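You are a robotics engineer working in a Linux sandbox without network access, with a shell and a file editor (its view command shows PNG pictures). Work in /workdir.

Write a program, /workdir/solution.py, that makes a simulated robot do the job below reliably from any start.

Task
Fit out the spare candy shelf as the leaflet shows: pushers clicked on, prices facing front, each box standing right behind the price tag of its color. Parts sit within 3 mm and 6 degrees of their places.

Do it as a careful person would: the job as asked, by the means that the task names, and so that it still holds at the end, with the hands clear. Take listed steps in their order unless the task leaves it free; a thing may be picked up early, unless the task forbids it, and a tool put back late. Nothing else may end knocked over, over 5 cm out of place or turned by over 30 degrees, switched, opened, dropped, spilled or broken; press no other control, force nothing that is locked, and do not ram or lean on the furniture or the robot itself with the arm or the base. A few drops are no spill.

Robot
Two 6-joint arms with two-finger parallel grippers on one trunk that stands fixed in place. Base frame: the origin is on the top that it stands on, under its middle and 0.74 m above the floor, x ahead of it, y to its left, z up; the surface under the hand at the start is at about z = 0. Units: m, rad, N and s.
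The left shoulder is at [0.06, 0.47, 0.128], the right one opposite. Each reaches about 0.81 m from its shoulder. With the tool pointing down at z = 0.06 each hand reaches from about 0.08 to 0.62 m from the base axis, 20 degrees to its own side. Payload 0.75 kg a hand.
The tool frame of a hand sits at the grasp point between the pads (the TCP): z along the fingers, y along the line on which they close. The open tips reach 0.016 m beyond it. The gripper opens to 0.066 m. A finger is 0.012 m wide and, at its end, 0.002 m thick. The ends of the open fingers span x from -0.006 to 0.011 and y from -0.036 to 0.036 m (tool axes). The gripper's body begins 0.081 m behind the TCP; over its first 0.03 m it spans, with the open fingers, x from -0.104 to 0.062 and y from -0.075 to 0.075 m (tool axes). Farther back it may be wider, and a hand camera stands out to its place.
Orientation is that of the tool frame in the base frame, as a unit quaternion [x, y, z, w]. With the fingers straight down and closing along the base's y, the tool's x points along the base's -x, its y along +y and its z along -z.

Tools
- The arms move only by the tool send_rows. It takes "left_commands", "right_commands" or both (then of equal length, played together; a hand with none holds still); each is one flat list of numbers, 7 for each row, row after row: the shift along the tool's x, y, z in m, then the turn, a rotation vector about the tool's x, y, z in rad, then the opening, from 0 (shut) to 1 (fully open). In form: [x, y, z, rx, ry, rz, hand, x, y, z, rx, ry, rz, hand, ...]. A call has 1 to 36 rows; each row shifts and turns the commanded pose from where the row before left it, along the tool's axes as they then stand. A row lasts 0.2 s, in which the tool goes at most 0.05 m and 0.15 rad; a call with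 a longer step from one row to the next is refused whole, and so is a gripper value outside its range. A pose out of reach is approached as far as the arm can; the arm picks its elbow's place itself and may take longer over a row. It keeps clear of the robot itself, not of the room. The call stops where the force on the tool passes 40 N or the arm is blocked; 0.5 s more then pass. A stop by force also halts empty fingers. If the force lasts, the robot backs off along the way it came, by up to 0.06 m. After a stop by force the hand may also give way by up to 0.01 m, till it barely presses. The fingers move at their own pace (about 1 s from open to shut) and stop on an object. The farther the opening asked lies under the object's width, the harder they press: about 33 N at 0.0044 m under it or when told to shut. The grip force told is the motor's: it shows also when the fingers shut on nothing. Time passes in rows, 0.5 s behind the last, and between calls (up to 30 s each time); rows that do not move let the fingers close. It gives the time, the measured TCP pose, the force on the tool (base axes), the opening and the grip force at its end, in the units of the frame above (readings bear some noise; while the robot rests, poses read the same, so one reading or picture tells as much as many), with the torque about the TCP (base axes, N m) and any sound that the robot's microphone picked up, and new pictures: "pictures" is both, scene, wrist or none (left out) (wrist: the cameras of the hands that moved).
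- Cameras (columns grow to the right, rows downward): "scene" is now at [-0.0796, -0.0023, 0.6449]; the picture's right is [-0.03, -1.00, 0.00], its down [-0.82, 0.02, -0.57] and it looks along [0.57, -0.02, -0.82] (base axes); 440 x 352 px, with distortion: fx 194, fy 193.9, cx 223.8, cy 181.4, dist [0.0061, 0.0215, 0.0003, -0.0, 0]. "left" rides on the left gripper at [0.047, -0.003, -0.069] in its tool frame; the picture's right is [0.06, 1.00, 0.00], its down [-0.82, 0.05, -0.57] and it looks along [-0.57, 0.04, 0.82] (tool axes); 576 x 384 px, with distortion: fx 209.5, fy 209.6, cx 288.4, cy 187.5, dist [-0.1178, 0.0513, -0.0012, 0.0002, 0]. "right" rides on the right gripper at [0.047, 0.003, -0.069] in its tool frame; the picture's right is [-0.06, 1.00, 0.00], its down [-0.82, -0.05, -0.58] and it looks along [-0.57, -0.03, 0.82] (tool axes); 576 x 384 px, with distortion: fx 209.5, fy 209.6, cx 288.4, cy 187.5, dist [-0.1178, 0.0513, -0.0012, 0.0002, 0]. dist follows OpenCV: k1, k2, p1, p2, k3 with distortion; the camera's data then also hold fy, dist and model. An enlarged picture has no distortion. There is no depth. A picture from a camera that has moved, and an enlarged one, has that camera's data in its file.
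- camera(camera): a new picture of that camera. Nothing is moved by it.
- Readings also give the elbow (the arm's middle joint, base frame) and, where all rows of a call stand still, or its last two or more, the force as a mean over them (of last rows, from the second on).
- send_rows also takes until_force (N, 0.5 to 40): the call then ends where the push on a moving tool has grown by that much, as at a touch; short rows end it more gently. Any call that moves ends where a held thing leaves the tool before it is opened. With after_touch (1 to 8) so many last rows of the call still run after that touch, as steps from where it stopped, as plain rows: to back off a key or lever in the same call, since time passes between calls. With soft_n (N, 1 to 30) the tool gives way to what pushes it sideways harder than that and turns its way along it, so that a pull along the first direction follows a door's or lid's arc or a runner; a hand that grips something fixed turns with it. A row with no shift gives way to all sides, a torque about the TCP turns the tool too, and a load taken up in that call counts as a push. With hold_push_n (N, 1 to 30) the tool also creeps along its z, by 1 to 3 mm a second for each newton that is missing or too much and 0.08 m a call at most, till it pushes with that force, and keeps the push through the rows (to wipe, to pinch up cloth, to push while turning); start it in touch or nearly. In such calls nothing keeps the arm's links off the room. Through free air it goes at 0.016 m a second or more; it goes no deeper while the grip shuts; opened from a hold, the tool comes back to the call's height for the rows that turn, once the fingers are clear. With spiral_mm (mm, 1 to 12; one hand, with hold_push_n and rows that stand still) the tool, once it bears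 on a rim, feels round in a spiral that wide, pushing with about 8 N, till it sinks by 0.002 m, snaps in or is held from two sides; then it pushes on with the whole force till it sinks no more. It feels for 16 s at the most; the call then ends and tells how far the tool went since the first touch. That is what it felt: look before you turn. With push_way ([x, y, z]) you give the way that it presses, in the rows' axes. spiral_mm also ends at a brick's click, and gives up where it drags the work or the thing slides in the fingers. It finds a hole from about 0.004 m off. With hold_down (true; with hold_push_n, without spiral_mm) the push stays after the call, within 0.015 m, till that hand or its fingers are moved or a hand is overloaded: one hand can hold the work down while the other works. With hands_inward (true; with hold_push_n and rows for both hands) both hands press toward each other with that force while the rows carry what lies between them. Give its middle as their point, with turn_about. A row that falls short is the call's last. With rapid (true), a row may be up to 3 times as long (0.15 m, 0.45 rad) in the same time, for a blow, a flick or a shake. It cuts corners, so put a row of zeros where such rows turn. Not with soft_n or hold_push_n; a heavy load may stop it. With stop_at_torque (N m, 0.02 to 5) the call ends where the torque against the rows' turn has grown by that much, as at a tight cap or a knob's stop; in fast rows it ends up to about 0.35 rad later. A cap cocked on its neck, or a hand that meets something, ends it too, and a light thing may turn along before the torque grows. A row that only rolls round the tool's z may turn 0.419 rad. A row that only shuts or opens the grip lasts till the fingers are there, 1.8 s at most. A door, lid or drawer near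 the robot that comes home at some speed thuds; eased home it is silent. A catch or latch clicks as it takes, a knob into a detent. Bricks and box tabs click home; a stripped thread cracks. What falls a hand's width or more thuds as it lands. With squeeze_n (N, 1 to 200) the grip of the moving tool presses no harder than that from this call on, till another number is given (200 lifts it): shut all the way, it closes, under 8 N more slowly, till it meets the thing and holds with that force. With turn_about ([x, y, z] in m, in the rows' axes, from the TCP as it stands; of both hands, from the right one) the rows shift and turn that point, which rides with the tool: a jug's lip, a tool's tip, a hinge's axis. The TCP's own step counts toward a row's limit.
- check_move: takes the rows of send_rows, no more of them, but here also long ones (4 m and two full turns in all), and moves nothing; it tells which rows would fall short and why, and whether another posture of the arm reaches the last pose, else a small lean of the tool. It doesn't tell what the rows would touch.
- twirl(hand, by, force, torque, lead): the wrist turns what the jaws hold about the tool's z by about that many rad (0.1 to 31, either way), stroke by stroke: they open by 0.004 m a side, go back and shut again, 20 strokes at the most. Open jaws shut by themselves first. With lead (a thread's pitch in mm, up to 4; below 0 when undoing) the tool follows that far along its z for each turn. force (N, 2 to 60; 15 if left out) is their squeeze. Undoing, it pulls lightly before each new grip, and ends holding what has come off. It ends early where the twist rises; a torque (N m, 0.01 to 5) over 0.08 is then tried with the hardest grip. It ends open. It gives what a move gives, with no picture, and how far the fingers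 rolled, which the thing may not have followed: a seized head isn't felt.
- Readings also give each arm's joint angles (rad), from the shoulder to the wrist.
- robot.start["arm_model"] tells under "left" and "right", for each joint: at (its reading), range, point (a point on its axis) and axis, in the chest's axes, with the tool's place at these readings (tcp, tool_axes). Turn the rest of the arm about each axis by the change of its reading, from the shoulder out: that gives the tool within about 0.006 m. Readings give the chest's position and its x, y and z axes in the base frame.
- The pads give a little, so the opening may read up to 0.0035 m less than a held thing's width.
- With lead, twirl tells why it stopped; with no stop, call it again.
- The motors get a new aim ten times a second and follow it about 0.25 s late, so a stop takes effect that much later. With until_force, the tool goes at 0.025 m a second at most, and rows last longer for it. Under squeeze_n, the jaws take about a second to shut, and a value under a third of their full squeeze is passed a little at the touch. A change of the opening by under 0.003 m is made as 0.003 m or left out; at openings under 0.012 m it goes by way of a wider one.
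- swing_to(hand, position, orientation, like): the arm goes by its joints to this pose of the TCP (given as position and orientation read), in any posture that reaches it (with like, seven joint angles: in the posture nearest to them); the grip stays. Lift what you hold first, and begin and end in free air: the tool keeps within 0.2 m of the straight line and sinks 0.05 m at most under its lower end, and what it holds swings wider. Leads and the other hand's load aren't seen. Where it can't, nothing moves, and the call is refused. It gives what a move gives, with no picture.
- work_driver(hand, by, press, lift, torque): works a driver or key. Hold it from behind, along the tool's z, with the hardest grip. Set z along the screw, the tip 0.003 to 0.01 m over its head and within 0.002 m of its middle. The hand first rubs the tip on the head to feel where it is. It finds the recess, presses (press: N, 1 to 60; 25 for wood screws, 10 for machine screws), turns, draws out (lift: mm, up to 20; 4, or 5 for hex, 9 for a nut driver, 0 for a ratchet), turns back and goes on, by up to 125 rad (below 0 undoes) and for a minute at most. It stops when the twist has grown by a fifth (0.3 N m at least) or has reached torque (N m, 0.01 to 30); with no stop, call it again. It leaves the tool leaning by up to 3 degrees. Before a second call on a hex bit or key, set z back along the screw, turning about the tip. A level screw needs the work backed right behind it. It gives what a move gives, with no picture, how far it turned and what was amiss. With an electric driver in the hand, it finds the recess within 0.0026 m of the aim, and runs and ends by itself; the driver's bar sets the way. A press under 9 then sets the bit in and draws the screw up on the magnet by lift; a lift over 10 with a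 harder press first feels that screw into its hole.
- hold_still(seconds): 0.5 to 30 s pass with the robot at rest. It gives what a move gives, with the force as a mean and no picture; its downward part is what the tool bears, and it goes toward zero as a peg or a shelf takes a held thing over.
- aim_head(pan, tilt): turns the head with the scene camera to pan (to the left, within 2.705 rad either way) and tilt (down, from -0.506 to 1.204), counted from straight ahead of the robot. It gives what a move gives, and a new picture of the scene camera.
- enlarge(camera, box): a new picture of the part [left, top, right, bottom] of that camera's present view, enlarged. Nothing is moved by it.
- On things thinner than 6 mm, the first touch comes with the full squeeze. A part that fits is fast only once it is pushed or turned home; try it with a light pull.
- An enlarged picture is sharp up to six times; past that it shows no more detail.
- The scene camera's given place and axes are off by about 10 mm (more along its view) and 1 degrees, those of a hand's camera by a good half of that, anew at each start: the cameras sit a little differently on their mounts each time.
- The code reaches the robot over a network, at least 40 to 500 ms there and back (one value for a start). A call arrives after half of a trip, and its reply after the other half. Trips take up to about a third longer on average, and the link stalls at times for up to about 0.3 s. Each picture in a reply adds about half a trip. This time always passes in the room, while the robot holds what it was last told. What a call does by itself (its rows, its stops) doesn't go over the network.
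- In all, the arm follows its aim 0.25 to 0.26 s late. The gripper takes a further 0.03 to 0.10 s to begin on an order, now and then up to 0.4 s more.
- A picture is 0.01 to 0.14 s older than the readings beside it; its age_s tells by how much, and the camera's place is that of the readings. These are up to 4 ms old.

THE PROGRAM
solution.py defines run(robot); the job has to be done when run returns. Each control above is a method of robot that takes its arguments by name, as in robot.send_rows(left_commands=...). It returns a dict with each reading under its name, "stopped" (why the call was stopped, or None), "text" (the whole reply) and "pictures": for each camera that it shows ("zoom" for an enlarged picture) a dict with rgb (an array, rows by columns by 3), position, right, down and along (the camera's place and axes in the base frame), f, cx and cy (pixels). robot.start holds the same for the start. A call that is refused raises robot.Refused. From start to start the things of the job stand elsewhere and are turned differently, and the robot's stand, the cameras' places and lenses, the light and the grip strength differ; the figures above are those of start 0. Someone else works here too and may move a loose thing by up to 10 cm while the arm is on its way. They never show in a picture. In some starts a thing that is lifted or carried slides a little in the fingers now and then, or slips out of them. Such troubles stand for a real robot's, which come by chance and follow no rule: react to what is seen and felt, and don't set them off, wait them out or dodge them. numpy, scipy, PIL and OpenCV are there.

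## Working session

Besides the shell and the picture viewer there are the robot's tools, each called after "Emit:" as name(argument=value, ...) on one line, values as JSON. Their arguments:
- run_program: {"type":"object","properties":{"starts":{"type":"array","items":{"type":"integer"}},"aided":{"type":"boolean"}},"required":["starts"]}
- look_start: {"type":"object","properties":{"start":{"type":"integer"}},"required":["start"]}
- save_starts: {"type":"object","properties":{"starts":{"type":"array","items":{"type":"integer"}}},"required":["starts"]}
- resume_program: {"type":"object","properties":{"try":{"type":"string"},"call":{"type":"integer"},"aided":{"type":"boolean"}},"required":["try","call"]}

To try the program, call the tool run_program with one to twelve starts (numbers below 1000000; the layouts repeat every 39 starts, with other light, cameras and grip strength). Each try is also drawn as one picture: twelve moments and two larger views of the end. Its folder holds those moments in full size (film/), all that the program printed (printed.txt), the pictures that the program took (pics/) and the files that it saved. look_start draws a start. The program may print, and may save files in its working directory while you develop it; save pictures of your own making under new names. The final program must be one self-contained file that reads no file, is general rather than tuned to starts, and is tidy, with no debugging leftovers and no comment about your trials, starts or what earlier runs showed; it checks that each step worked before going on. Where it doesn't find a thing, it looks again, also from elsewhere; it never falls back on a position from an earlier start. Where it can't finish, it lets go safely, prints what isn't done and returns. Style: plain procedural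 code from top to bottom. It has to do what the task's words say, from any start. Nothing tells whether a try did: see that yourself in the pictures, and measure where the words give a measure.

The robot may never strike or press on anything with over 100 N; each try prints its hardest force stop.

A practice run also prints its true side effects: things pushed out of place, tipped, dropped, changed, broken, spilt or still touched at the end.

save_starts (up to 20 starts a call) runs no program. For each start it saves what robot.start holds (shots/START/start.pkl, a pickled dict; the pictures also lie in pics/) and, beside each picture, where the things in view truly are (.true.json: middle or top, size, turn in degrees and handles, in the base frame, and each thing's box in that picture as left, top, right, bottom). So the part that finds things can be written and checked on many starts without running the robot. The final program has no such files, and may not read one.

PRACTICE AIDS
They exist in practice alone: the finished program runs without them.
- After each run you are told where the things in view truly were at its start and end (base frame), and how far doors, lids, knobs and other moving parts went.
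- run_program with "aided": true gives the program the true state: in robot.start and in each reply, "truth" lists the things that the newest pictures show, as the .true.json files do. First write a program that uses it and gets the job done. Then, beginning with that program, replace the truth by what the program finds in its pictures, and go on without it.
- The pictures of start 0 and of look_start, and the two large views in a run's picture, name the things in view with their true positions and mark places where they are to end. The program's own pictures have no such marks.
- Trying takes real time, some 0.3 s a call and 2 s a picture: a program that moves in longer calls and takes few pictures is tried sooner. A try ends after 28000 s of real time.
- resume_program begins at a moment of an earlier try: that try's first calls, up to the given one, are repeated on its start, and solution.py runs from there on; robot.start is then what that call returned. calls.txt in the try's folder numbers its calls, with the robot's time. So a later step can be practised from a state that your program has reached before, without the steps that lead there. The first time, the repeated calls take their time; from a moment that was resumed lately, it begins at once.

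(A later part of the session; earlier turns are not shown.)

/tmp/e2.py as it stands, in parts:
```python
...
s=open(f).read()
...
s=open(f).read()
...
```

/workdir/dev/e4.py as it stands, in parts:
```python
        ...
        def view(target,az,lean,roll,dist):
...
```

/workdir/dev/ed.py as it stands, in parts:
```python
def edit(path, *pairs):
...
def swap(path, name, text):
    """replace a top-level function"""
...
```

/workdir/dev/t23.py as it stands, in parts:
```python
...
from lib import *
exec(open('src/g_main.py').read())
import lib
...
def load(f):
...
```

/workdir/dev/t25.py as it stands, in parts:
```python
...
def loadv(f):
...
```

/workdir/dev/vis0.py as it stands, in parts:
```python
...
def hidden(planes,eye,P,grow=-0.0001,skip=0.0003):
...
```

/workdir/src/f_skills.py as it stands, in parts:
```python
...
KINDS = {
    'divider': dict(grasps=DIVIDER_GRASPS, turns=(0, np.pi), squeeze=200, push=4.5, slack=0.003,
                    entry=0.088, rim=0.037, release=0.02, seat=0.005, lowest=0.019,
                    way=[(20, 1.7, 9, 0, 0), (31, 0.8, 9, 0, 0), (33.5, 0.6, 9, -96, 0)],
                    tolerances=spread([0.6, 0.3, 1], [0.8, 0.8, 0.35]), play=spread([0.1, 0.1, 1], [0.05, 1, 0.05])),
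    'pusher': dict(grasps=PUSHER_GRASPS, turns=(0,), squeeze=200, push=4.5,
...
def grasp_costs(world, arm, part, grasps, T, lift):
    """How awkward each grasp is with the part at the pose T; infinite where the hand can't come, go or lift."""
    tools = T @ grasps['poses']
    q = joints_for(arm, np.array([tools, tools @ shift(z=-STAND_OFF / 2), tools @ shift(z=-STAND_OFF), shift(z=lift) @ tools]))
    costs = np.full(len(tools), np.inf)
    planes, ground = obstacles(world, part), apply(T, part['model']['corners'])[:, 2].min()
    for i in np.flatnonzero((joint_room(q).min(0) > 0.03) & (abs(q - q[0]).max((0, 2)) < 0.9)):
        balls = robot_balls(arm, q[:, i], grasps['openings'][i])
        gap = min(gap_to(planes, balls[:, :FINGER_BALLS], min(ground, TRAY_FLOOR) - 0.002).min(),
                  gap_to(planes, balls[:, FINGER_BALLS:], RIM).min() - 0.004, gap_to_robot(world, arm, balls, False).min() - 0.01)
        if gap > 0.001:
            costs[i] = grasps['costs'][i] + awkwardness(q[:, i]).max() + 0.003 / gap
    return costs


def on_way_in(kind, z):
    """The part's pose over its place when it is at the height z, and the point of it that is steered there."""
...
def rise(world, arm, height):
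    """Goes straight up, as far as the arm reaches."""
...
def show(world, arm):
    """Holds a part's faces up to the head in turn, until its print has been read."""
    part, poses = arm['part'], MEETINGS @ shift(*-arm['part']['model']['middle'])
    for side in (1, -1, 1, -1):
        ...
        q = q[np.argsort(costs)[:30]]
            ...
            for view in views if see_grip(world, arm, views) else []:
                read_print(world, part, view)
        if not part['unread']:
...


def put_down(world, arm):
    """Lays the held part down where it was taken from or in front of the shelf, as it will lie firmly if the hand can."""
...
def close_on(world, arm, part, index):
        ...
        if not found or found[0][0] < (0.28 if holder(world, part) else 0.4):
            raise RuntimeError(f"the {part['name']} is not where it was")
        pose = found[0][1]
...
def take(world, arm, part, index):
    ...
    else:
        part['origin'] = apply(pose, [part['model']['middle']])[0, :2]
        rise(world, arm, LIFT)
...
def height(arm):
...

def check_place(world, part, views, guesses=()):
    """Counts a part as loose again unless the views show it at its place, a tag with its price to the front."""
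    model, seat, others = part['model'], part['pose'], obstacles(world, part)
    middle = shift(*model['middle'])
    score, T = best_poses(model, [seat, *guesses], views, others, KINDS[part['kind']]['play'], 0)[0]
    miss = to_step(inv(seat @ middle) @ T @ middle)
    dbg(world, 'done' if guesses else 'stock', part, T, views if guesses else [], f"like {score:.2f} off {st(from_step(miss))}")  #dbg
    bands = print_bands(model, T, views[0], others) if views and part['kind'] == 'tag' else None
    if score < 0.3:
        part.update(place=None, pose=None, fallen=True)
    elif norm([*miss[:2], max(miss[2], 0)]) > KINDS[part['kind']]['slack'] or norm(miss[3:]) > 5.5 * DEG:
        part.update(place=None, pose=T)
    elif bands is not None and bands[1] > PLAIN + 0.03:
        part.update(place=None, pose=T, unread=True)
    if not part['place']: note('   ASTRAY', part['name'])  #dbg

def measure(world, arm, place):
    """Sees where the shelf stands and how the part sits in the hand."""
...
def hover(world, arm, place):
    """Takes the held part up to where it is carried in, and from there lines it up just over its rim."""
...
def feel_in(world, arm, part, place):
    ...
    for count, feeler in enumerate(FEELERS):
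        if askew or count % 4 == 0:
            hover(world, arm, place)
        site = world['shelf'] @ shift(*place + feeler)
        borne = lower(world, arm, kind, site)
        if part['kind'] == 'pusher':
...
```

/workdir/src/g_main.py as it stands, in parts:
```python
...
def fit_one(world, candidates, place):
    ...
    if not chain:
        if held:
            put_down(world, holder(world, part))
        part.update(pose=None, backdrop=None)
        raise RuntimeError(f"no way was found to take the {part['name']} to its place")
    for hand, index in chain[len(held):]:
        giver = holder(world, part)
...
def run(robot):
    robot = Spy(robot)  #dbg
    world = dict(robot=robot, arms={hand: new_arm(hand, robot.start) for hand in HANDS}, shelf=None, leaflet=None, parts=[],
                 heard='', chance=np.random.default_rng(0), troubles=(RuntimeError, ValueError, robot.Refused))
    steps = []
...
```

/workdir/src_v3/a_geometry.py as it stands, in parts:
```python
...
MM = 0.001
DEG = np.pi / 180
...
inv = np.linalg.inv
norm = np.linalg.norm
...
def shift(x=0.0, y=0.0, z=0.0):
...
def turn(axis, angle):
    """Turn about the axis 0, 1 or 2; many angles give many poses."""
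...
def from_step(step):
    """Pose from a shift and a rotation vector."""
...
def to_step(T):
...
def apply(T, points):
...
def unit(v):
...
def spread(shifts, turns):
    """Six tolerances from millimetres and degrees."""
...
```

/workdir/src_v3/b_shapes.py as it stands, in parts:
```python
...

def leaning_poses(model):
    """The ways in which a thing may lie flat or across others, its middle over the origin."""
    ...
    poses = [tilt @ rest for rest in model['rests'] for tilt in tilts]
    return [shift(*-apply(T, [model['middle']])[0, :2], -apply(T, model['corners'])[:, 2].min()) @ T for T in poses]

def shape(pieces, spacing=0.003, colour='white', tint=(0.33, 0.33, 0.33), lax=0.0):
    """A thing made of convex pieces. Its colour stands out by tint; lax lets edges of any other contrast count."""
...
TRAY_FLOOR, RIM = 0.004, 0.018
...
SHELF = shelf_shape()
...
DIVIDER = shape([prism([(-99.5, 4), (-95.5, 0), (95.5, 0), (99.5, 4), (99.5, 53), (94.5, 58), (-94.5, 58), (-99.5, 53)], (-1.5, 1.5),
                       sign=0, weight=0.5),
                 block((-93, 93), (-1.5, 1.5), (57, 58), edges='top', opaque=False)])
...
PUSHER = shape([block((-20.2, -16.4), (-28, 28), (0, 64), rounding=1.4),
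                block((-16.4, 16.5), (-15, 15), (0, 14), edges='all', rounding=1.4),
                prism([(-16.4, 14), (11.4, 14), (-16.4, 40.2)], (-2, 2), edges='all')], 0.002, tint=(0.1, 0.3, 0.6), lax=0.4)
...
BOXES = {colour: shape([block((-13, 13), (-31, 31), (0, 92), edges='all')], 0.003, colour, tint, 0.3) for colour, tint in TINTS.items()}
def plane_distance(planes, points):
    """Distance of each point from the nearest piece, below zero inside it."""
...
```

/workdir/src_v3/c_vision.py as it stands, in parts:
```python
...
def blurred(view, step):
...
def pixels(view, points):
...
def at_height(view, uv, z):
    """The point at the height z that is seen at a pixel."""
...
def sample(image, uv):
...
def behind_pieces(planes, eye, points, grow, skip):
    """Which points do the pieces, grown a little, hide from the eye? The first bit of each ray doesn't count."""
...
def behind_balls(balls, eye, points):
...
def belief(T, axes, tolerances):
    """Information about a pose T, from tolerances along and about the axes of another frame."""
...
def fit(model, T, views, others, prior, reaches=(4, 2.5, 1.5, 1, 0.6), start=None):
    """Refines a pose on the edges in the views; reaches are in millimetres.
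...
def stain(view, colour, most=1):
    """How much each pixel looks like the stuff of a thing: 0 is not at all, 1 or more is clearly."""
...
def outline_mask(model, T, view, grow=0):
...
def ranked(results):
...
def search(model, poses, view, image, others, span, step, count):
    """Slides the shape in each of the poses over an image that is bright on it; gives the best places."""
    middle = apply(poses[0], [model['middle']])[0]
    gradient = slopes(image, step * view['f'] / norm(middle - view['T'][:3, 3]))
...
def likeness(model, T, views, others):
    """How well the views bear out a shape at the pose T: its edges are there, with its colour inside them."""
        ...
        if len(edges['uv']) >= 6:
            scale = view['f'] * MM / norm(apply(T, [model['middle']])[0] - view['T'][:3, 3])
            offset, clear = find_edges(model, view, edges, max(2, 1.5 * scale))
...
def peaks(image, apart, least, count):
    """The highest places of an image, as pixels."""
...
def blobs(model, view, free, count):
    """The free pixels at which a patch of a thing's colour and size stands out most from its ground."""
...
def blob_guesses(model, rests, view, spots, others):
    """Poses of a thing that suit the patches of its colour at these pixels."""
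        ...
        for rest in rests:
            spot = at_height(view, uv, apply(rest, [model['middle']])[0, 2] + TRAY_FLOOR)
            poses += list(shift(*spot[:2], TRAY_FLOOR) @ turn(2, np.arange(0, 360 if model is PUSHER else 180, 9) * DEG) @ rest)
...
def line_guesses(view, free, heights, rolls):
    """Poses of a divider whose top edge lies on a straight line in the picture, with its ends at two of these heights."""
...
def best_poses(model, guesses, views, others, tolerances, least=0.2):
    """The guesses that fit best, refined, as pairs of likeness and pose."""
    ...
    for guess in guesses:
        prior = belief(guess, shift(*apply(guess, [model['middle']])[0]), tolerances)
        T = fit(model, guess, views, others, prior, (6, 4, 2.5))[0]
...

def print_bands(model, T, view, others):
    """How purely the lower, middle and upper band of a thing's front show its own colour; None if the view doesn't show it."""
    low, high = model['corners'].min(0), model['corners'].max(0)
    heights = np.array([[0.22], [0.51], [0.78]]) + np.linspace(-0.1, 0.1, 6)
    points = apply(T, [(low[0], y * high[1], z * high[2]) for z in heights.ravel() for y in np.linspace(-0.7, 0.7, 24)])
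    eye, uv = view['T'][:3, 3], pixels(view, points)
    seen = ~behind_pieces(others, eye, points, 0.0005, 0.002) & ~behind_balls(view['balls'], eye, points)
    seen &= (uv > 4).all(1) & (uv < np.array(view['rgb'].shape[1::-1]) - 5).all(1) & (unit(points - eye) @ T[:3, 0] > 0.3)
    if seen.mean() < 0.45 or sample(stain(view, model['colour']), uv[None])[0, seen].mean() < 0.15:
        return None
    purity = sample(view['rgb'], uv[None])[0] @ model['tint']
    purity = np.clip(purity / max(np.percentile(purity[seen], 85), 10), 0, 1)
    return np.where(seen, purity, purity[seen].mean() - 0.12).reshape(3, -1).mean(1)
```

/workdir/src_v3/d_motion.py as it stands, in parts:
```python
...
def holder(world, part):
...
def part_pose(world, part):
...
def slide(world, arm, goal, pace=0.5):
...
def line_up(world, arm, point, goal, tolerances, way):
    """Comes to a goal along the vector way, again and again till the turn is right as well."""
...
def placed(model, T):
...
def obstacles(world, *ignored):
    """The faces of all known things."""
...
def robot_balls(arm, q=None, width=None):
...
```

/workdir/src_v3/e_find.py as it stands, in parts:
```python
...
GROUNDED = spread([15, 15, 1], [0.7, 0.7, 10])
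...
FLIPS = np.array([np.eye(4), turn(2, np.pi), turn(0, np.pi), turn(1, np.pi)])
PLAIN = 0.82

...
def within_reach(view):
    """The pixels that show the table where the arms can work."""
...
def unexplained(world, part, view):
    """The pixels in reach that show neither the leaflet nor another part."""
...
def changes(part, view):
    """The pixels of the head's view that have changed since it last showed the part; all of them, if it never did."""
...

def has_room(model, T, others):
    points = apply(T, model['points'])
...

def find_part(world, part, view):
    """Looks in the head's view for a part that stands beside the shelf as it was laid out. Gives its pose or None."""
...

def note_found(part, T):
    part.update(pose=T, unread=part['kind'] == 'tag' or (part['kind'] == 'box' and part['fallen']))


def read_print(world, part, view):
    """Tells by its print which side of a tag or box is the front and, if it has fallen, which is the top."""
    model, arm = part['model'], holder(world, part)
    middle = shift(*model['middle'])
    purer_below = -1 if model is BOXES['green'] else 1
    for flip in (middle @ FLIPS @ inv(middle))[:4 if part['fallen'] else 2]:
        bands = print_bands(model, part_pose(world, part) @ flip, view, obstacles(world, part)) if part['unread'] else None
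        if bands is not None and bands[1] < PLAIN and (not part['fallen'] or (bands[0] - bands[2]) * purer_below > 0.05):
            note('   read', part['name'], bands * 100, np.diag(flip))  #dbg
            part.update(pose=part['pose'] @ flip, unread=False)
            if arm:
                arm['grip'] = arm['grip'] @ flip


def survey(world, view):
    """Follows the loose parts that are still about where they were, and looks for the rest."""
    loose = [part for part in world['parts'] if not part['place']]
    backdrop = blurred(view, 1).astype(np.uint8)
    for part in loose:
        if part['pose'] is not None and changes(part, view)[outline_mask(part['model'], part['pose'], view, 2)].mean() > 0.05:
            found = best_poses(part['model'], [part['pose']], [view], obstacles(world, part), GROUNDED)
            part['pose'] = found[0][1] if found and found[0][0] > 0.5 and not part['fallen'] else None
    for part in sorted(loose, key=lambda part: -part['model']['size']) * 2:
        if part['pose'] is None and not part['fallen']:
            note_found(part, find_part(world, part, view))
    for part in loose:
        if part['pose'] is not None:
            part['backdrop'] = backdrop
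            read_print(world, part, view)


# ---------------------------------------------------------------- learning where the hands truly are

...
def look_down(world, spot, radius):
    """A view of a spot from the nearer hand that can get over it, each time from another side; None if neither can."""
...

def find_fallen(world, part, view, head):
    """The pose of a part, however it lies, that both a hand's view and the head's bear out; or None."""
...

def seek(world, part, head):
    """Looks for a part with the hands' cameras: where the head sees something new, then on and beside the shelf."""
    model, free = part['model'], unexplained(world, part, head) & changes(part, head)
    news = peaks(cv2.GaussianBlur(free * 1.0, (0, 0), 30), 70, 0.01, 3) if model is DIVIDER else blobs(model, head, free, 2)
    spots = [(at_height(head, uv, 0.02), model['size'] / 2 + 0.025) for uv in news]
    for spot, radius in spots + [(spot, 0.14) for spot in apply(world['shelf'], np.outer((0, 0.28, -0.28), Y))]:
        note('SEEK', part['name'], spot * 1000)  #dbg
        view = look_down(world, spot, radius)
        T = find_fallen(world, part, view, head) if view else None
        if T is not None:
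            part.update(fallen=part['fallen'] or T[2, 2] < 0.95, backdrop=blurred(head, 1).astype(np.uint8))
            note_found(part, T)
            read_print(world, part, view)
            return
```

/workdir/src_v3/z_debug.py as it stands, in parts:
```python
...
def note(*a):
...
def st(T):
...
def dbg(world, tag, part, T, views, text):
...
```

View /tmp/m.png

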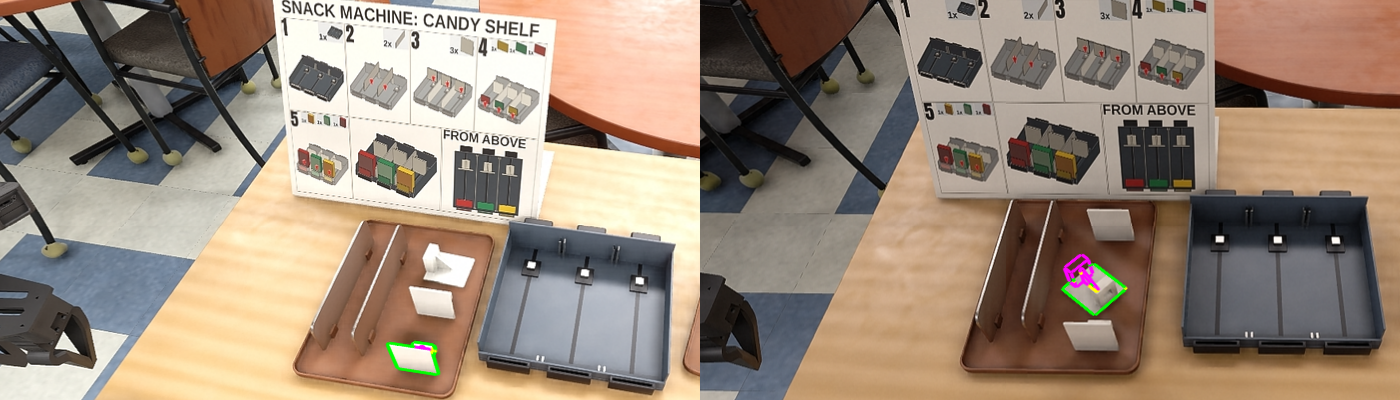

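View /tmp/m2.png

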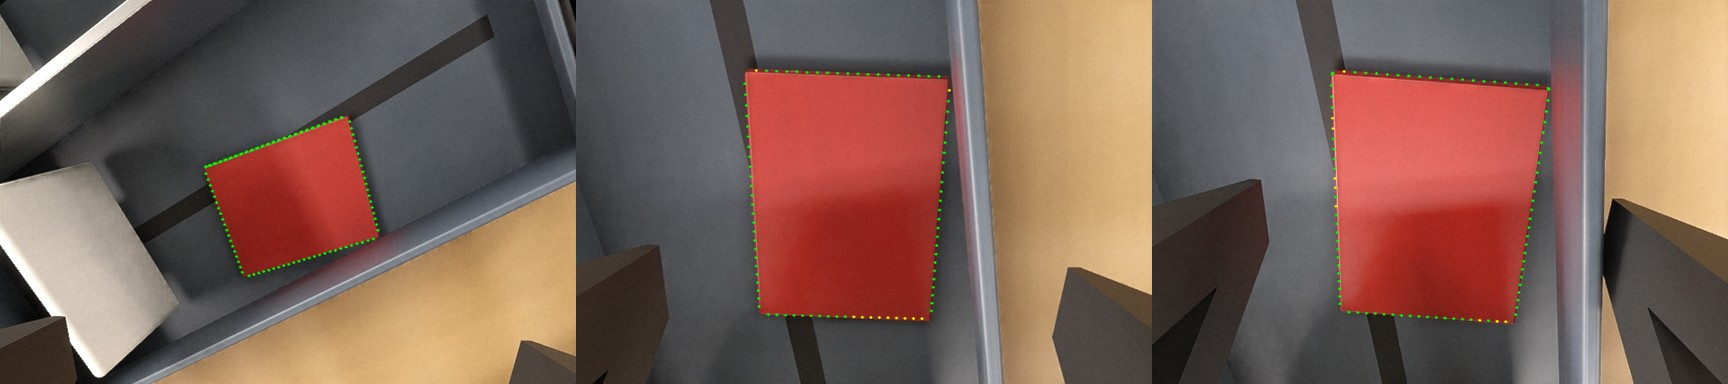

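```bash
cd /workdir && cat > dev/t35.py <<'E'
import sys; sys.path[:0]=['dev','.']
from t25 import *
w,_=load('runs/017_start18/0061_survey.pkl');print([st(p['pose'])[:3] for p in w['parts'][2:5]])
def bands(model, T, view, others):
    low, high = model['corners'].min(0), model['corners'].max(0)
    heights = np.array([[0.2], [0.51], [0.78]]) + np.linspace(-0.1, 0.1, 6)
    points = apply(T, [(low[0], y * high[1], z * high[2]) for z in heights.ravel() for y in np.linspace(-0.7, 0.7, 36)])
    eye, uv = view['T'][:3, 3], pixels(view, points)
    seen = ~behind_pieces(others, eye, points, 0.0005, 0.002) & ~behind_balls(view['balls'], eye, points)
    seen &= (uv > 4).all(1) & (uv < np.array(view['rgb'].shape[1::-1]) - 5).all(1) & (unit(points - eye) @ T[:3, 0] > 0.3)
    if seen.mean() < 0.3 or sample(stain(view, model['colour']), uv[None])[0, seen].mean() < 0.15: return None
    face = np.log(sample(blurred(view,1), uv.reshape(18,-1,2))+20)
    busy = norm(face - cv2.blur(face,(7,1)),axis=2).reshape(3,-1); seen=seen.reshape(3,-1)
    return np.array([np.percentile(b[s],65) if s.mean()>0.25 else np.nan for b,s in zip(busy,seen)])
res={}
fs=sorted(glob.glob('runs/01[67]_*/*_grip.pkl')+glob.glob('runs/01[67]_*/*_done.pkl')+glob.glob('runs/017_start3/*_seek.pkl'))
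for f in fs:
    d=loadv(f)
    if d['kind']!='tag':continue
    for i,v in enumerate(d['views']):
        for side,T in (('front',d['T']),('back',d['T']@turn(2,np.pi))):
            b=bands(d['model'],T,v,d['others'])
            if b is not None: res.setdefault((d['colour'],'seek' if 'seek' in f else side,'head' if v['T'][2,3]>0.55 else 'hand'),[]).append(b)
for d in sorted(glob.glob('runs/01[67]_*')):
  fs=sorted(glob.glob(d+'/*_survey.pkl'))
  for f,n in ((fs[0],'first'),(fs[-1],'last')):
    w,v=load(f)
    for p in w['parts'][5:8]:
        b=bands(p['model'],p['pose'],v,obstacles(w,p)) if p['pose'] is not None else None
        if b is not None: res.setdefault((p['model']['colour'],'front',n),[]).append(b)
import warnings;warnings.simplefilter('ignore')
for k in sorted(res):
    a=np.array(res[k])*100;print(k,len(a),np.nanmin(a,0),np.nanmedian(a,0),np.nanmax(a,0))
E
python3 dev/t35.py
```

```text
[array([336.97, 134.06,   3.87]), array([336.8 , 133.38,   3.9 ]), array([336.89, 134.02,   3.92])]
('green', 'back', 'hand') 84 [0.82 0.62 1.16] [1.8  2.   3.03] [3.62 4.37 6.79]
('green', 'front', 'first') 15 [3.96 5.98 5.3 ] [ 6.86 13.87 14.17] [10.1  22.43 18.06]
('green', 'front', 'hand') 8 [ 0.85 35.73  5.83] [ 0.98 46.96  8.29] [ 1.08 55.02 29.92]
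('green', 'front', 'head') 17 [  nan 25.89 18.4 ] [  nan 37.84 21.21] [  nan 43.68 26.14]
('green', 'front', 'last') 15 [ 6.16 10.13 10.09] [ 6.16 15.92 13.59] [ 6.16 22.41 17.23]
('red', 'back', 'hand') 65 [0.85 0.74 1.06] [1.98 2.17 3.18] [4.15 4.83 5.73]
('red', 'front', 'first') 15 [ 5.24  8.74 10.69] [ 6.35 16.8  20.92] [ 7.92 25.44 31.52]
('red', 'front', 'hand') 10 [ 1.52 65.18  3.56] [ 2.73 71.28  6.56] [ 3.56 74.43 44.56]
('red', 'front', 'head') 18 [ 6.25 37.44 26.79] [ 6.25 51.43 33.85] [ 6.25 57.47 38.98]
('red', 'front', 'last') 14 [ 7.22 11.46 14.58] [ 7.22 16.48 19.86] [ 7.22 24.37 26.54]
('red', 'seek', 'hand') 7 [2.08 2.53 2.47] [2.45 2.75 3.17] [2.88 3.29 3.54]
('yellow', 'back', 'hand') 38 [0.81 0.9  1.13] [1.51 1.96 2.81] [2.74 3.75 4.81]
('yellow', 'front', 'first') 15 [3.15 7.16 5.64] [ 4.1  11.42 10.49] [ 5.32 15.61 12.67]
('yellow', 'front', 'hand') 20 [ 0.82 30.68  4.75] [ 1.48 43.3   6.59] [ 2.92 51.52 38.91]
('yellow', 'front', 'head') 23 [ 0.66 19.74  4.47] [ 1.27 29.32 18.13] [ 2.06 40.52 22.28]
('yellow', 'front', 'last') 15 [3.86 8.15 5.09] [ 4.46 11.19 10.68] [ 5.06 15.31 13.02]
```

```bash
cd /workdir && sed -e "s/np.percentile(b\[s\],65)/np.percentile(b[s],82)/; s/if d\['kind'\]!='tag':continue/if d['kind'] not in ('tag','box'):continue/; s/(d\['colour'\],'seek' if 'seek' in f else side,/(d['kind']+d['colour'],'seek' if 'seek' in f else side if d['kind']=='tag' else '',/; s/    return np.array(\[np.perc/    pb=print_bands(model,T,view,others)\n    return np.array([np.nan if pb is None else pb[0]-pb[2]]+[np.perc/" dev/t35.py > dev/t36.py; sed -i 's/^res={}/np.set_printoptions(precision=0);res={}/' dev/t36.py; python3 dev/t36.py
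```

```text
[array([336.97, 134.06,   3.87]), array([336.8 , 133.38,   3.9 ]), array([336.89, 134.02,   3.92])]
('boxgreen', '', 'hand') 70 [-56.  11.   2.  37.] [-39.  19.   5.  53.] [-32.  33.   7.  77.]
('boxgreen', '', 'head') 51 [-45.  12.   4.  45.] [-17.  16.   6.  61.] [-6. 25. 13. 70.]
('boxred', '', 'hand') 68 [14. 12. 22. 39.] [27. 20. 51. 86.] [ 36.  35.  66. 108.]
('boxred', '', 'head') 50 [ 2. 13. 19. 43.] [16. 19. 44. 72.] [35. 27. 58. 88.]
('boxyellow', '', 'hand') 64 [ 6. 12. 23. 17.] [35. 25. 36. 28.] [49. 53. 48. 36.]
('boxyellow', '', 'head') 53 [-31.  20.  21.  18.] [22. 28. 33. 26.] [34. 46. 40. 35.]
('green', 'front', 'first') 15 [-18.   6.   9.   7.] [-12.  10.  20.  19.] [-4. 15. 30. 27.]
('green', 'front', 'last') 15 [-31.   9.  16.  14.] [-23.   9.  22.  18.] [-12.   9.  31.  26.]
('red', 'front', 'first') 15 [ 6.  8. 13. 16.] [15. 10. 26. 29.] [27. 12. 37. 42.]
('red', 'front', 'last') 14 [-34.  12.  20.  20.] [-28.  12.  26.  29.] [18. 12. 33. 37.]
('taggreen', 'back', 'hand') 84 [-31.   1.   1.   2.] [3. 2. 3. 5.] [15.  5.  6. 10.]
('taggreen', 'front', 'hand') 8 [-20.   1.  50.  11.] [31.  1. 65. 14.] [41.  1. 76. 59.]
('taggreen', 'front', 'head') 17 [-26.  nan  41.  29.] [-21.  nan  55.  36.] [-14.  nan  63.  43.]
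('tagred', 'back', 'hand') 65 [-27.   1.   1.   1.] [1. 3. 3. 5.] [14.  6.  7.  8.]
('tagred', 'front', 'hand') 10 [-26.   2.  86.   6.] [17.  4. 99. 15.] [ 23.   5. 103.  80.]
('tagred', 'front', 'head') 18 [-33.  10.  50.  44.] [-26.  10.  69.  56.] [-19.  10.  80.  66.]
('tagred', 'seek', 'hand') 7 [-12.   3.   4.   4.] [-2.  4.  6.  6.] [2. 5. 7. 8.]
('tagyellow', 'back', 'hand') 38 [-29.   1.   1.   2.] [2. 2. 3. 4.] [14.  4.  5.  7.]
('tagyellow', 'front', 'hand') 20 [-25.   1.  45.   8.] [19.  2. 62. 10.] [25.  4. 76. 53.]
('tagyellow', 'front', 'head') 23 [-38.   1.  28.   7.] [-28.   2.  39.  32.] [15.  3. 55. 39.]
('yellow', 'front', 'first') 15 [-17.   4.  11.   8.] [-13.   6.  16.  17.] [-8.  7. 23. 19.]
('yellow', 'front', 'last') 15 [-32.   5.  12.  11.] [-28.   6.  17.  17.] [-12.   7.  21.  20.]
```

```bash
cd /workdir && cat > /tmp/e.py <<'E'
exec(open('dev/ed.py').read())
swap('src/c_vision.py','print_bands','''def print_bands(model, T, view, others):
    """How busy the print is, and how pure the colour, in the lower, middle and upper band of a thing's front; NaN where hidden."""
    low, high = model['corners'].min(0), model['corners'].max(0)
    heights = np.array([[0.2], [0.51], [0.78]]) + np.linspace(-0.1, 0.1, 6)
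    points = apply(T, [(low[0], y * high[1], z * high[2]) for z in heights.ravel() for y in np.linspace(-0.7, 0.7, 36)])
    eye, uv = view['T'][:3, 3], pixels(view, points)
    seen = ~behind_pieces(others, eye, points, 0.0005, 0.002) & ~behind_balls(view['balls'], eye, points)
    seen &= (uv > 4).all(1) & (uv < np.array(view['rgb'].shape[1::-1]) - 5).all(1) & (unit(points - eye) @ T[:3, 0] > 0.3)
    if seen.mean() < 0.3 or sample(stain(view, model['colour']), uv[None])[0, seen].mean() < 0.15:
        return np.full((2, 3), np.nan)
    face = sample(blurred(view, 1), uv.reshape(heights.size, -1, 2))
    busy = norm(np.log(face + 20) - cv2.blur(np.log(face + 20), (7, 1)), axis=2).ravel()
    purity = (face @ model['tint']).ravel()
    purity = np.clip(purity / max(np.percentile(purity[seen], 85), 10), 0, 1)
    bands = [seen & (np.arange(len(seen)) * 3 // len(seen) == band) for band in range(3)]
    return np.transpose([(np.percentile(busy[i], 82), purity[i].mean()) if i.mean() > 0.1 else (np.nan, np.nan) for i in bands])
''')
swap('src/e_find.py','has_room','''def has_room(world, part, T):
    """Can the part be at the pose T, without reaching into anything or being one with another part?"""
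    model = part['model']
    points = apply(T, model['points'])
    twins = [other['pose'] for other in world['parts'] if other is not part and other['model'] is model and other['pose'] is not None]
    return (min(plane_distance(obstacles(world, part), points).min(), points[:, 2].min() + 0.003) > -0.003
            and all(np.median(plane_distance(placed(model, twin), points)) > 0.004 for twin in twins))
''')
swap('src/e_find.py','find_part','''def standing_poses(world, part, view):
    """Where the head's view may show a part standing beside the shelf as it was laid out: pairs of likeness and pose."""
    model, others = part['model'], obstacles(world, part)
    free = unexplained(world, part, view) & ~outline_mask(SHELF, world['shelf'], view, 2)
    if model is DIVIDER:
        guesses = line_guesses(view, free, [TRAY_FLOOR + 0.058], [0])
    else:
        guesses = blob_guesses(model, model['rests'][:2 if model is PUSHER else 1], view, blobs(model, view, free, 6), others)
    return [(score, T) for score, T in best_poses(model, guesses, [view], others, GROUNDED) if has_room(world, part, T)]
''')
swap('src/e_find.py','note_found','''def note_found(part, T):
    if part['kind'] != 'pusher' and T[0, 0] < 0:
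        T = T @ turn(2, np.pi)
    part.update(pose=T, unread=part['kind'] == 'tag' or (part['kind'] == 'box' and part['fallen']))


def doubt(world, part):
    """Gives up a part's pose. The head alone isn't trusted again about that spot."""
    world['doubted'].append(middle_of(part['model'], part['pose']))
    part['pose'] = None
''')
swap('src/e_find.py','read_print','''def read_print(world, part, view):
    """Tells by its print which side of a tag or box is the front and, if it has fallen, which is the top."""
    model, arm = part['model'], holder(world, part)
    middle = shift(*model['middle'])
    for flip in (middle @ FLIPS @ inv(middle))[:4 if part['fallen'] else 2] if part['unread'] else []:
        busy, purity = print_bands(model, part_pose(world, part) @ flip, view, obstacles(world, part))
        if part['kind'] == 'tag':
            right = busy[1] > PLAIN and (not part['fallen'] or busy[2] > 2.2 * busy[0])
        else:
            right = (purity[0] - purity[2]) * (-1 if model is BOXES['green'] else 1) > 0.1
        if right:
            note('   read', part['name'], busy * 100, purity * 100, np.diag(flip))  #dbg
            part.update(pose=part['pose'] @ flip, unread=False)
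            if arm:
                arm['grip'] = arm['grip'] @ flip
            return
''')
swap('src/e_find.py','survey','''def survey(world, view):
    """Follows the loose parts that are still about where they were, and looks for the rest."""
    loose = [part for part in world['parts'] if not part['place']]
    backdrop = blurred(view, 1).astype(np.uint8)
    for part in loose:
        if part['pose'] is not None and changes(part, view)[outline_mask(part['model'], part['pose'], view, 2)].mean() > 0.05:
            found = best_poses(part['model'], [part['pose']], [view], obstacles(world, part), GROUNDED)
            part['pose'] = found[0][1] if found and found[0][0] > 0.46 and not part['fallen'] else None
    for part in sorted(loose, key=lambda part: -part['model']['size']) * 2:
        for score, T in standing_poses(world, part, view)[:1] if part['pose'] is None and not part['fallen'] else []:
            if score > 0.52 and all(norm(middle_of(part['model'], T) - spot) > 0.012 for spot in world['doubted']):
                note_found(part, T)
    for part in loose:
        if part['pose'] is not None:
            part['backdrop'] = backdrop
            if not part['fallen']:
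                read_print(world, part, view)
''')
swap('src/e_find.py','find_fallen','''def lying_poses(world, part, view, head, hints):
    """Poses of a part, however it lies, that a hand's view bears out, the best first."""
    model, others = part['model'], obstacles(world, part)
    if model is DIVIDER:
        new = cv2.dilate(changes(part, head).astype(np.float32), np.ones((13, 13)))
        poses = line_guesses(view, within_reach(view), (0.005, 0.022, 0.042, 0.062), np.arange(-90, 91, 30) * DEG)
        poses = [T for T in poses if sample(new, pixels(head, apply(T, model['points'][::12]))[None]).mean() > 0.6]
        guesses = search(model, poses, view, np.log(blurred(view, 1)[..., 2] + 20), others, 0.003, 0.003, 40) if poses else []
    else:
        guesses = blob_guesses(model, leaning_poses(model), view, blobs(model, view, unexplained(world, part, view), 2), others)
    poses = []
    for _, T in best_poses(model, hints + guesses, [view], others, spread(25, 20)):
        if has_room(world, part, T) and all(plane_distance(placed(model, pose), apply(T, model['corners'])).max() > 0.002 for pose in poses):
            poses.append(T)
    return poses[:12]


def borne_out(world, part, poses, views, head):
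    """The poses, refined, with a score of how well each of the hands' views and the head's bear them out."""
    model, others, results = part['model'], obstacles(world, part), []
    for _, T in best_poses(model, poses, views + [head], others, spread(8, 8), 0):
        scores = [best_poses(model, [T], [view], others, spread(0.5, 0.2), 0)[0][0] for view in views + [head]]
        if has_room(world, part, T):
            results.append((min(scores[:-1]) + scores[-1] / 2, T))
    dbg(world, 'seek', part, ranked(results)[0][1] if results else np.eye(4), views, ' '.join(f'{s:.2f} {st(T)}' for s, T in ranked(results)[:2]))  #dbg
    return ranked(results)
''')
swap('src/e_find.py','seek','''def seek(world, part, head):
    """Looks for a part with the hands' cameras, from two sides: where the head sees something new or like it, then all over."""
    model, free = part['model'], unexplained(world, part, head) & changes(part, head)
    hints = [T for score, T in standing_poses(world, part, head)[:1] if score > 0.36]
    news = peaks(cv2.GaussianBlur(free * 1.0, (0, 0), 30), 70, 0.01, 3) if model is DIVIDER else blobs(model, head, free, 2)
    near = model['size'] / 2 + 0.025
    spots = [(middle_of(model, T), near) for T in hints if not part['fallen']] + [(at_height(head, uv, 0.02), near) for uv in news]
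    for spot, radius in spots + [(spot, 0.14) for spot in apply(world['shelf'], np.outer((0, 0.28, -0.28), Y))]:
        note('SEEK', part['name'], spot * 1000)  #dbg
        views, poses = [], hints
        while len(views) < 2:
            view = look_down(world, spot, radius)
            found = borne_out(world, part, poses + lying_poses(world, part, view, head, poses), views + [view], head) if view else []
            if not found or found[0][0] < (0.62 if views else 0.5):
                break
            views, poses = views + [view], [T for _, T in found[:8]]
            spot, radius = middle_of(model, poses[0]), near
        else:
            part.update(fallen=part['fallen'] or poses[0][2, 2] < 0.95, backdrop=blurred(head, 1).astype(np.uint8))
            note_found(part, poses[0])
            for view in views:
                read_print(world, part, view)
            return
''')
edit('src/e_find.py',("PLAIN = 0.82","PLAIN = 0.1"))
edit('src/b_shapes.py',('''def leaning_poses(model):''','''def middle_of(model, T):
    return apply(T, [model['middle']])[0]


def leaning_poses(model):'''),("shift(*-apply(T, [model['middle']])[0, :2],","shift(*-middle_of(model, T)[:2],"))
edit('src/c_vision.py',("apply(poses[0], [model['middle']])[0]","middle_of(model, poses[0])"),
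 ("norm(apply(T, [model['middle']])[0] - view","norm(middle_of(model, T) - view"),
 ("apply(rest, [model['middle']])[0, 2]","middle_of(model, rest)[2]"),
 ("shift(*apply(guess, [model['middle']])[0])","shift(*middle_of(model, guess))"))
swap('src/f_skills.py','check_place','''def check_place(world, part, views, guesses=()):
    """Counts a part as loose again unless the views show it at its place, a tag with its price to the front."""
    kind, model, seat, others = KINDS[part['kind']], part['model'], part['pose'], obstacles(world, part)
    fits = [fit(model, T, views, others, belief(T, T @ shift(z=0.006), kind['play']), (6, 4, 2.5, 1.5, 1))[0] for T in (seat, *guesses)]
    score, T = ranked([(likeness(model, T, views, others), T) for T in fits])[0]
    miss = to_step(shift(*-model['middle']) @ inv(seat) @ T @ shift(*model['middle']))
    dbg(world, 'done' if guesses else 'stock', part, T, views if guesses else [], f"like {score:.2f} off {st(from_step(miss))}")  #dbg
    if score < 0.3:
        part.update(place=None, pose=None, fallen=True)
    elif norm([*miss[:2], max(miss[2], 0)]) > kind['slack'] or norm(miss[3:]) > 5.8 * DEG:
        part.update(place=None, pose=T)
    elif part['kind'] == 'tag' and print_bands(model, T, views[0], others)[0, 1] < 0.7 * PLAIN:
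        part.update(place=None, pose=T, unread=True)
    if not part['place']: note('   ASTRAY', part['name'])  #dbg
''')
swap('src/f_skills.py','hover','''def hover(world, arm, place, aside):
    """Takes the held part up to where it is carried in, and from there lines it up just over its rim."""
    kind, site = KINDS[arm['part']['kind']], world['shelf'] @ shift(*place) @ aside
    if height(arm) < kind['entry'] - 0.01:
        rise(world, arm, kind['entry'] - height(arm))
    slide(world, arm, site @ on_way_in(kind, kind['entry'] - 0.004)[0] @ inv(arm['grip']), 0.3)
    pose, steered = on_way_in(kind, kind['rim'] + 0.009)
    line_up(world, arm, arm['grip'] @ steered, site @ pose @ steered, kind['tolerances'] * [3, 3, 2, 1, 1, 1], -0.012 * Z)
    measure(world, arm, place)


# How far aside a part is tried, one time after the other: along x, along y, and at its ends by turning it.
FEELERS = np.array([(0, 0, 0), (0, 0, 0), (0.3, 0.3, 0), (0, 0, -0.5), (-0.3, -0.3, -0.5), (0.3, -0.5, -0.5),
                    (0, 0, 0.5), (-0.3, 0.5, 0.5), (0, -0.8, 0.5), (0.7, 0.2, 0), (-0.7, -0.2, 0), (0, 0.8, 0)]) * MM
''')
edit('src/f_skills.py',
 ("""        if askew or count % 4 == 0:
            hover(world, arm, place)
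        site = world['shelf'] @ shift(*place + feeler)
""","""        aside = shift(*feeler[:2]) @ turn(2, 2 * feeler[2] / part['model']['size'])
        if askew or count % 3 == 0:
            hover(world, arm, place, aside)
        site = world['shelf'] @ shift(*place) @ aside
"""),
 ("""        balls = robot_balls(arm, q[:, i], grasps['openings'][i])
""","""        balls = np.r_[robot_balls(arm, q[:, i], grasps['openings'][i]), robot_balls(arm, q[:1, i], grasps['widths'][i])]
"""),
 ("""            raise RuntimeError(f"the {part['name']} is not where it was")""","""            if not holder(world, part):
                doubt(world, part)
            raise RuntimeError(f"the {part['name']} is not where it was")"""),
 ("part['origin'] = apply(pose, [part['model']['middle']])[0, :2]","part['origin'] = middle_of(part['model'], pose)[:2]"),
)
edit('src/g_main.py',("""        if held:
            put_down(world, holder(world, part))
        part.update(pose=None, backdrop=None)
""","""        if held:
            put_down(world, holder(world, part))
        else:
            doubt(world, part)
"""),("parts=[],\n","parts=[], doubted=[],\n"))
E
python3 /tmp/e.py; cat dev/ed.py; grep -n -A4 "^FEELERS" src/f_skills.py; python3 build.py; python3 -c "import solution"
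```

```text
def edit(path, *pairs):
    s = open(path).read()
    for a, b in pairs:
        assert s.count(a) == 1, (s.count(a), a)
        s = s.replace(a, b)
    open(path, 'w').write(s)
def swap(path, name, text):
    """replace a top-level function"""
    import re
    s = open(path).read()
    m = re.search(r'^def %s\(.*?(?=\n\n\n|\n*\Z)' % name, s, re.S | re.M)
    assert m, name
    open(path, 'w').write(s[:m.start()] + text.strip('\n') + s[m.end():])
443:FEELERS = np.array([(0, 0, 0), (0, 0, 0), (0.3, 0.3, 0), (0, 0, -0.5), (-0.3, -0.3, -0.5), (0.3, -0.5, -0.5),
444-                    (0, 0, 0.5), (-0.3, 0.5, 0.5), (0, -0.8, 0.5), (0.7, 0.2, 0), (-0.7, -0.2, 0), (0, 0.8, 0)]) * MM
445-
446-
447:FEELERS = np.array([(0, 0), (0, 0), (0.3, 0.3), (-0.3, -0.3), (0, 0), (0.3, -0.5), (-0.3, 0.5), (0, 0),
448-                    (0, 0), (0.7, 0.2), (-0.7, -0.2), (0, -0.8)]) * MM
449-
450-
451-def feel_in(world, arm, part, place):
1880 lines
```

```bash
cd /workdir && ls && wc -l src/*.py && grep -n "FEELERS" src/*.py
```

```text
ba.pkl
ba2.pkl
ba3.pkl
ba4.pkl
ba5.pkl
build.py
cal.pkl
dev
m1.png
m2.png
m3.png
m4.png
montage.py
pics
runs
scene.pkl
shots
solution.py
src
src_v1
src_v2
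src_v3
start0
  107 src/a_geometry.py
  166 src/b_shapes.py
  300 src/c_vision.py
  269 src/d_motion.py
  338 src/e_find.py
  502 src/f_skills.py
  152 src/g_main.py
   46 src/z_debug.py
 1880 total
src/f_skills.py:443:FEELERS = np.array([(0, 0, 0), (0, 0, 0), (0.3, 0.3, 0), (0, 0, -0.5), (-0.3, -0.3, -0.5), (0.3, -0.5, -0.5),
src/f_skills.py:447:FEELERS = np.array([(0, 0), (0, 0), (0.3, 0.3), (-0.3, -0.3), (0, 0), (0.3, -0.5), (-0.3, 0.5), (0, 0),
src/f_skills.py:454:    for count, feeler in enumerate(FEELERS):
```

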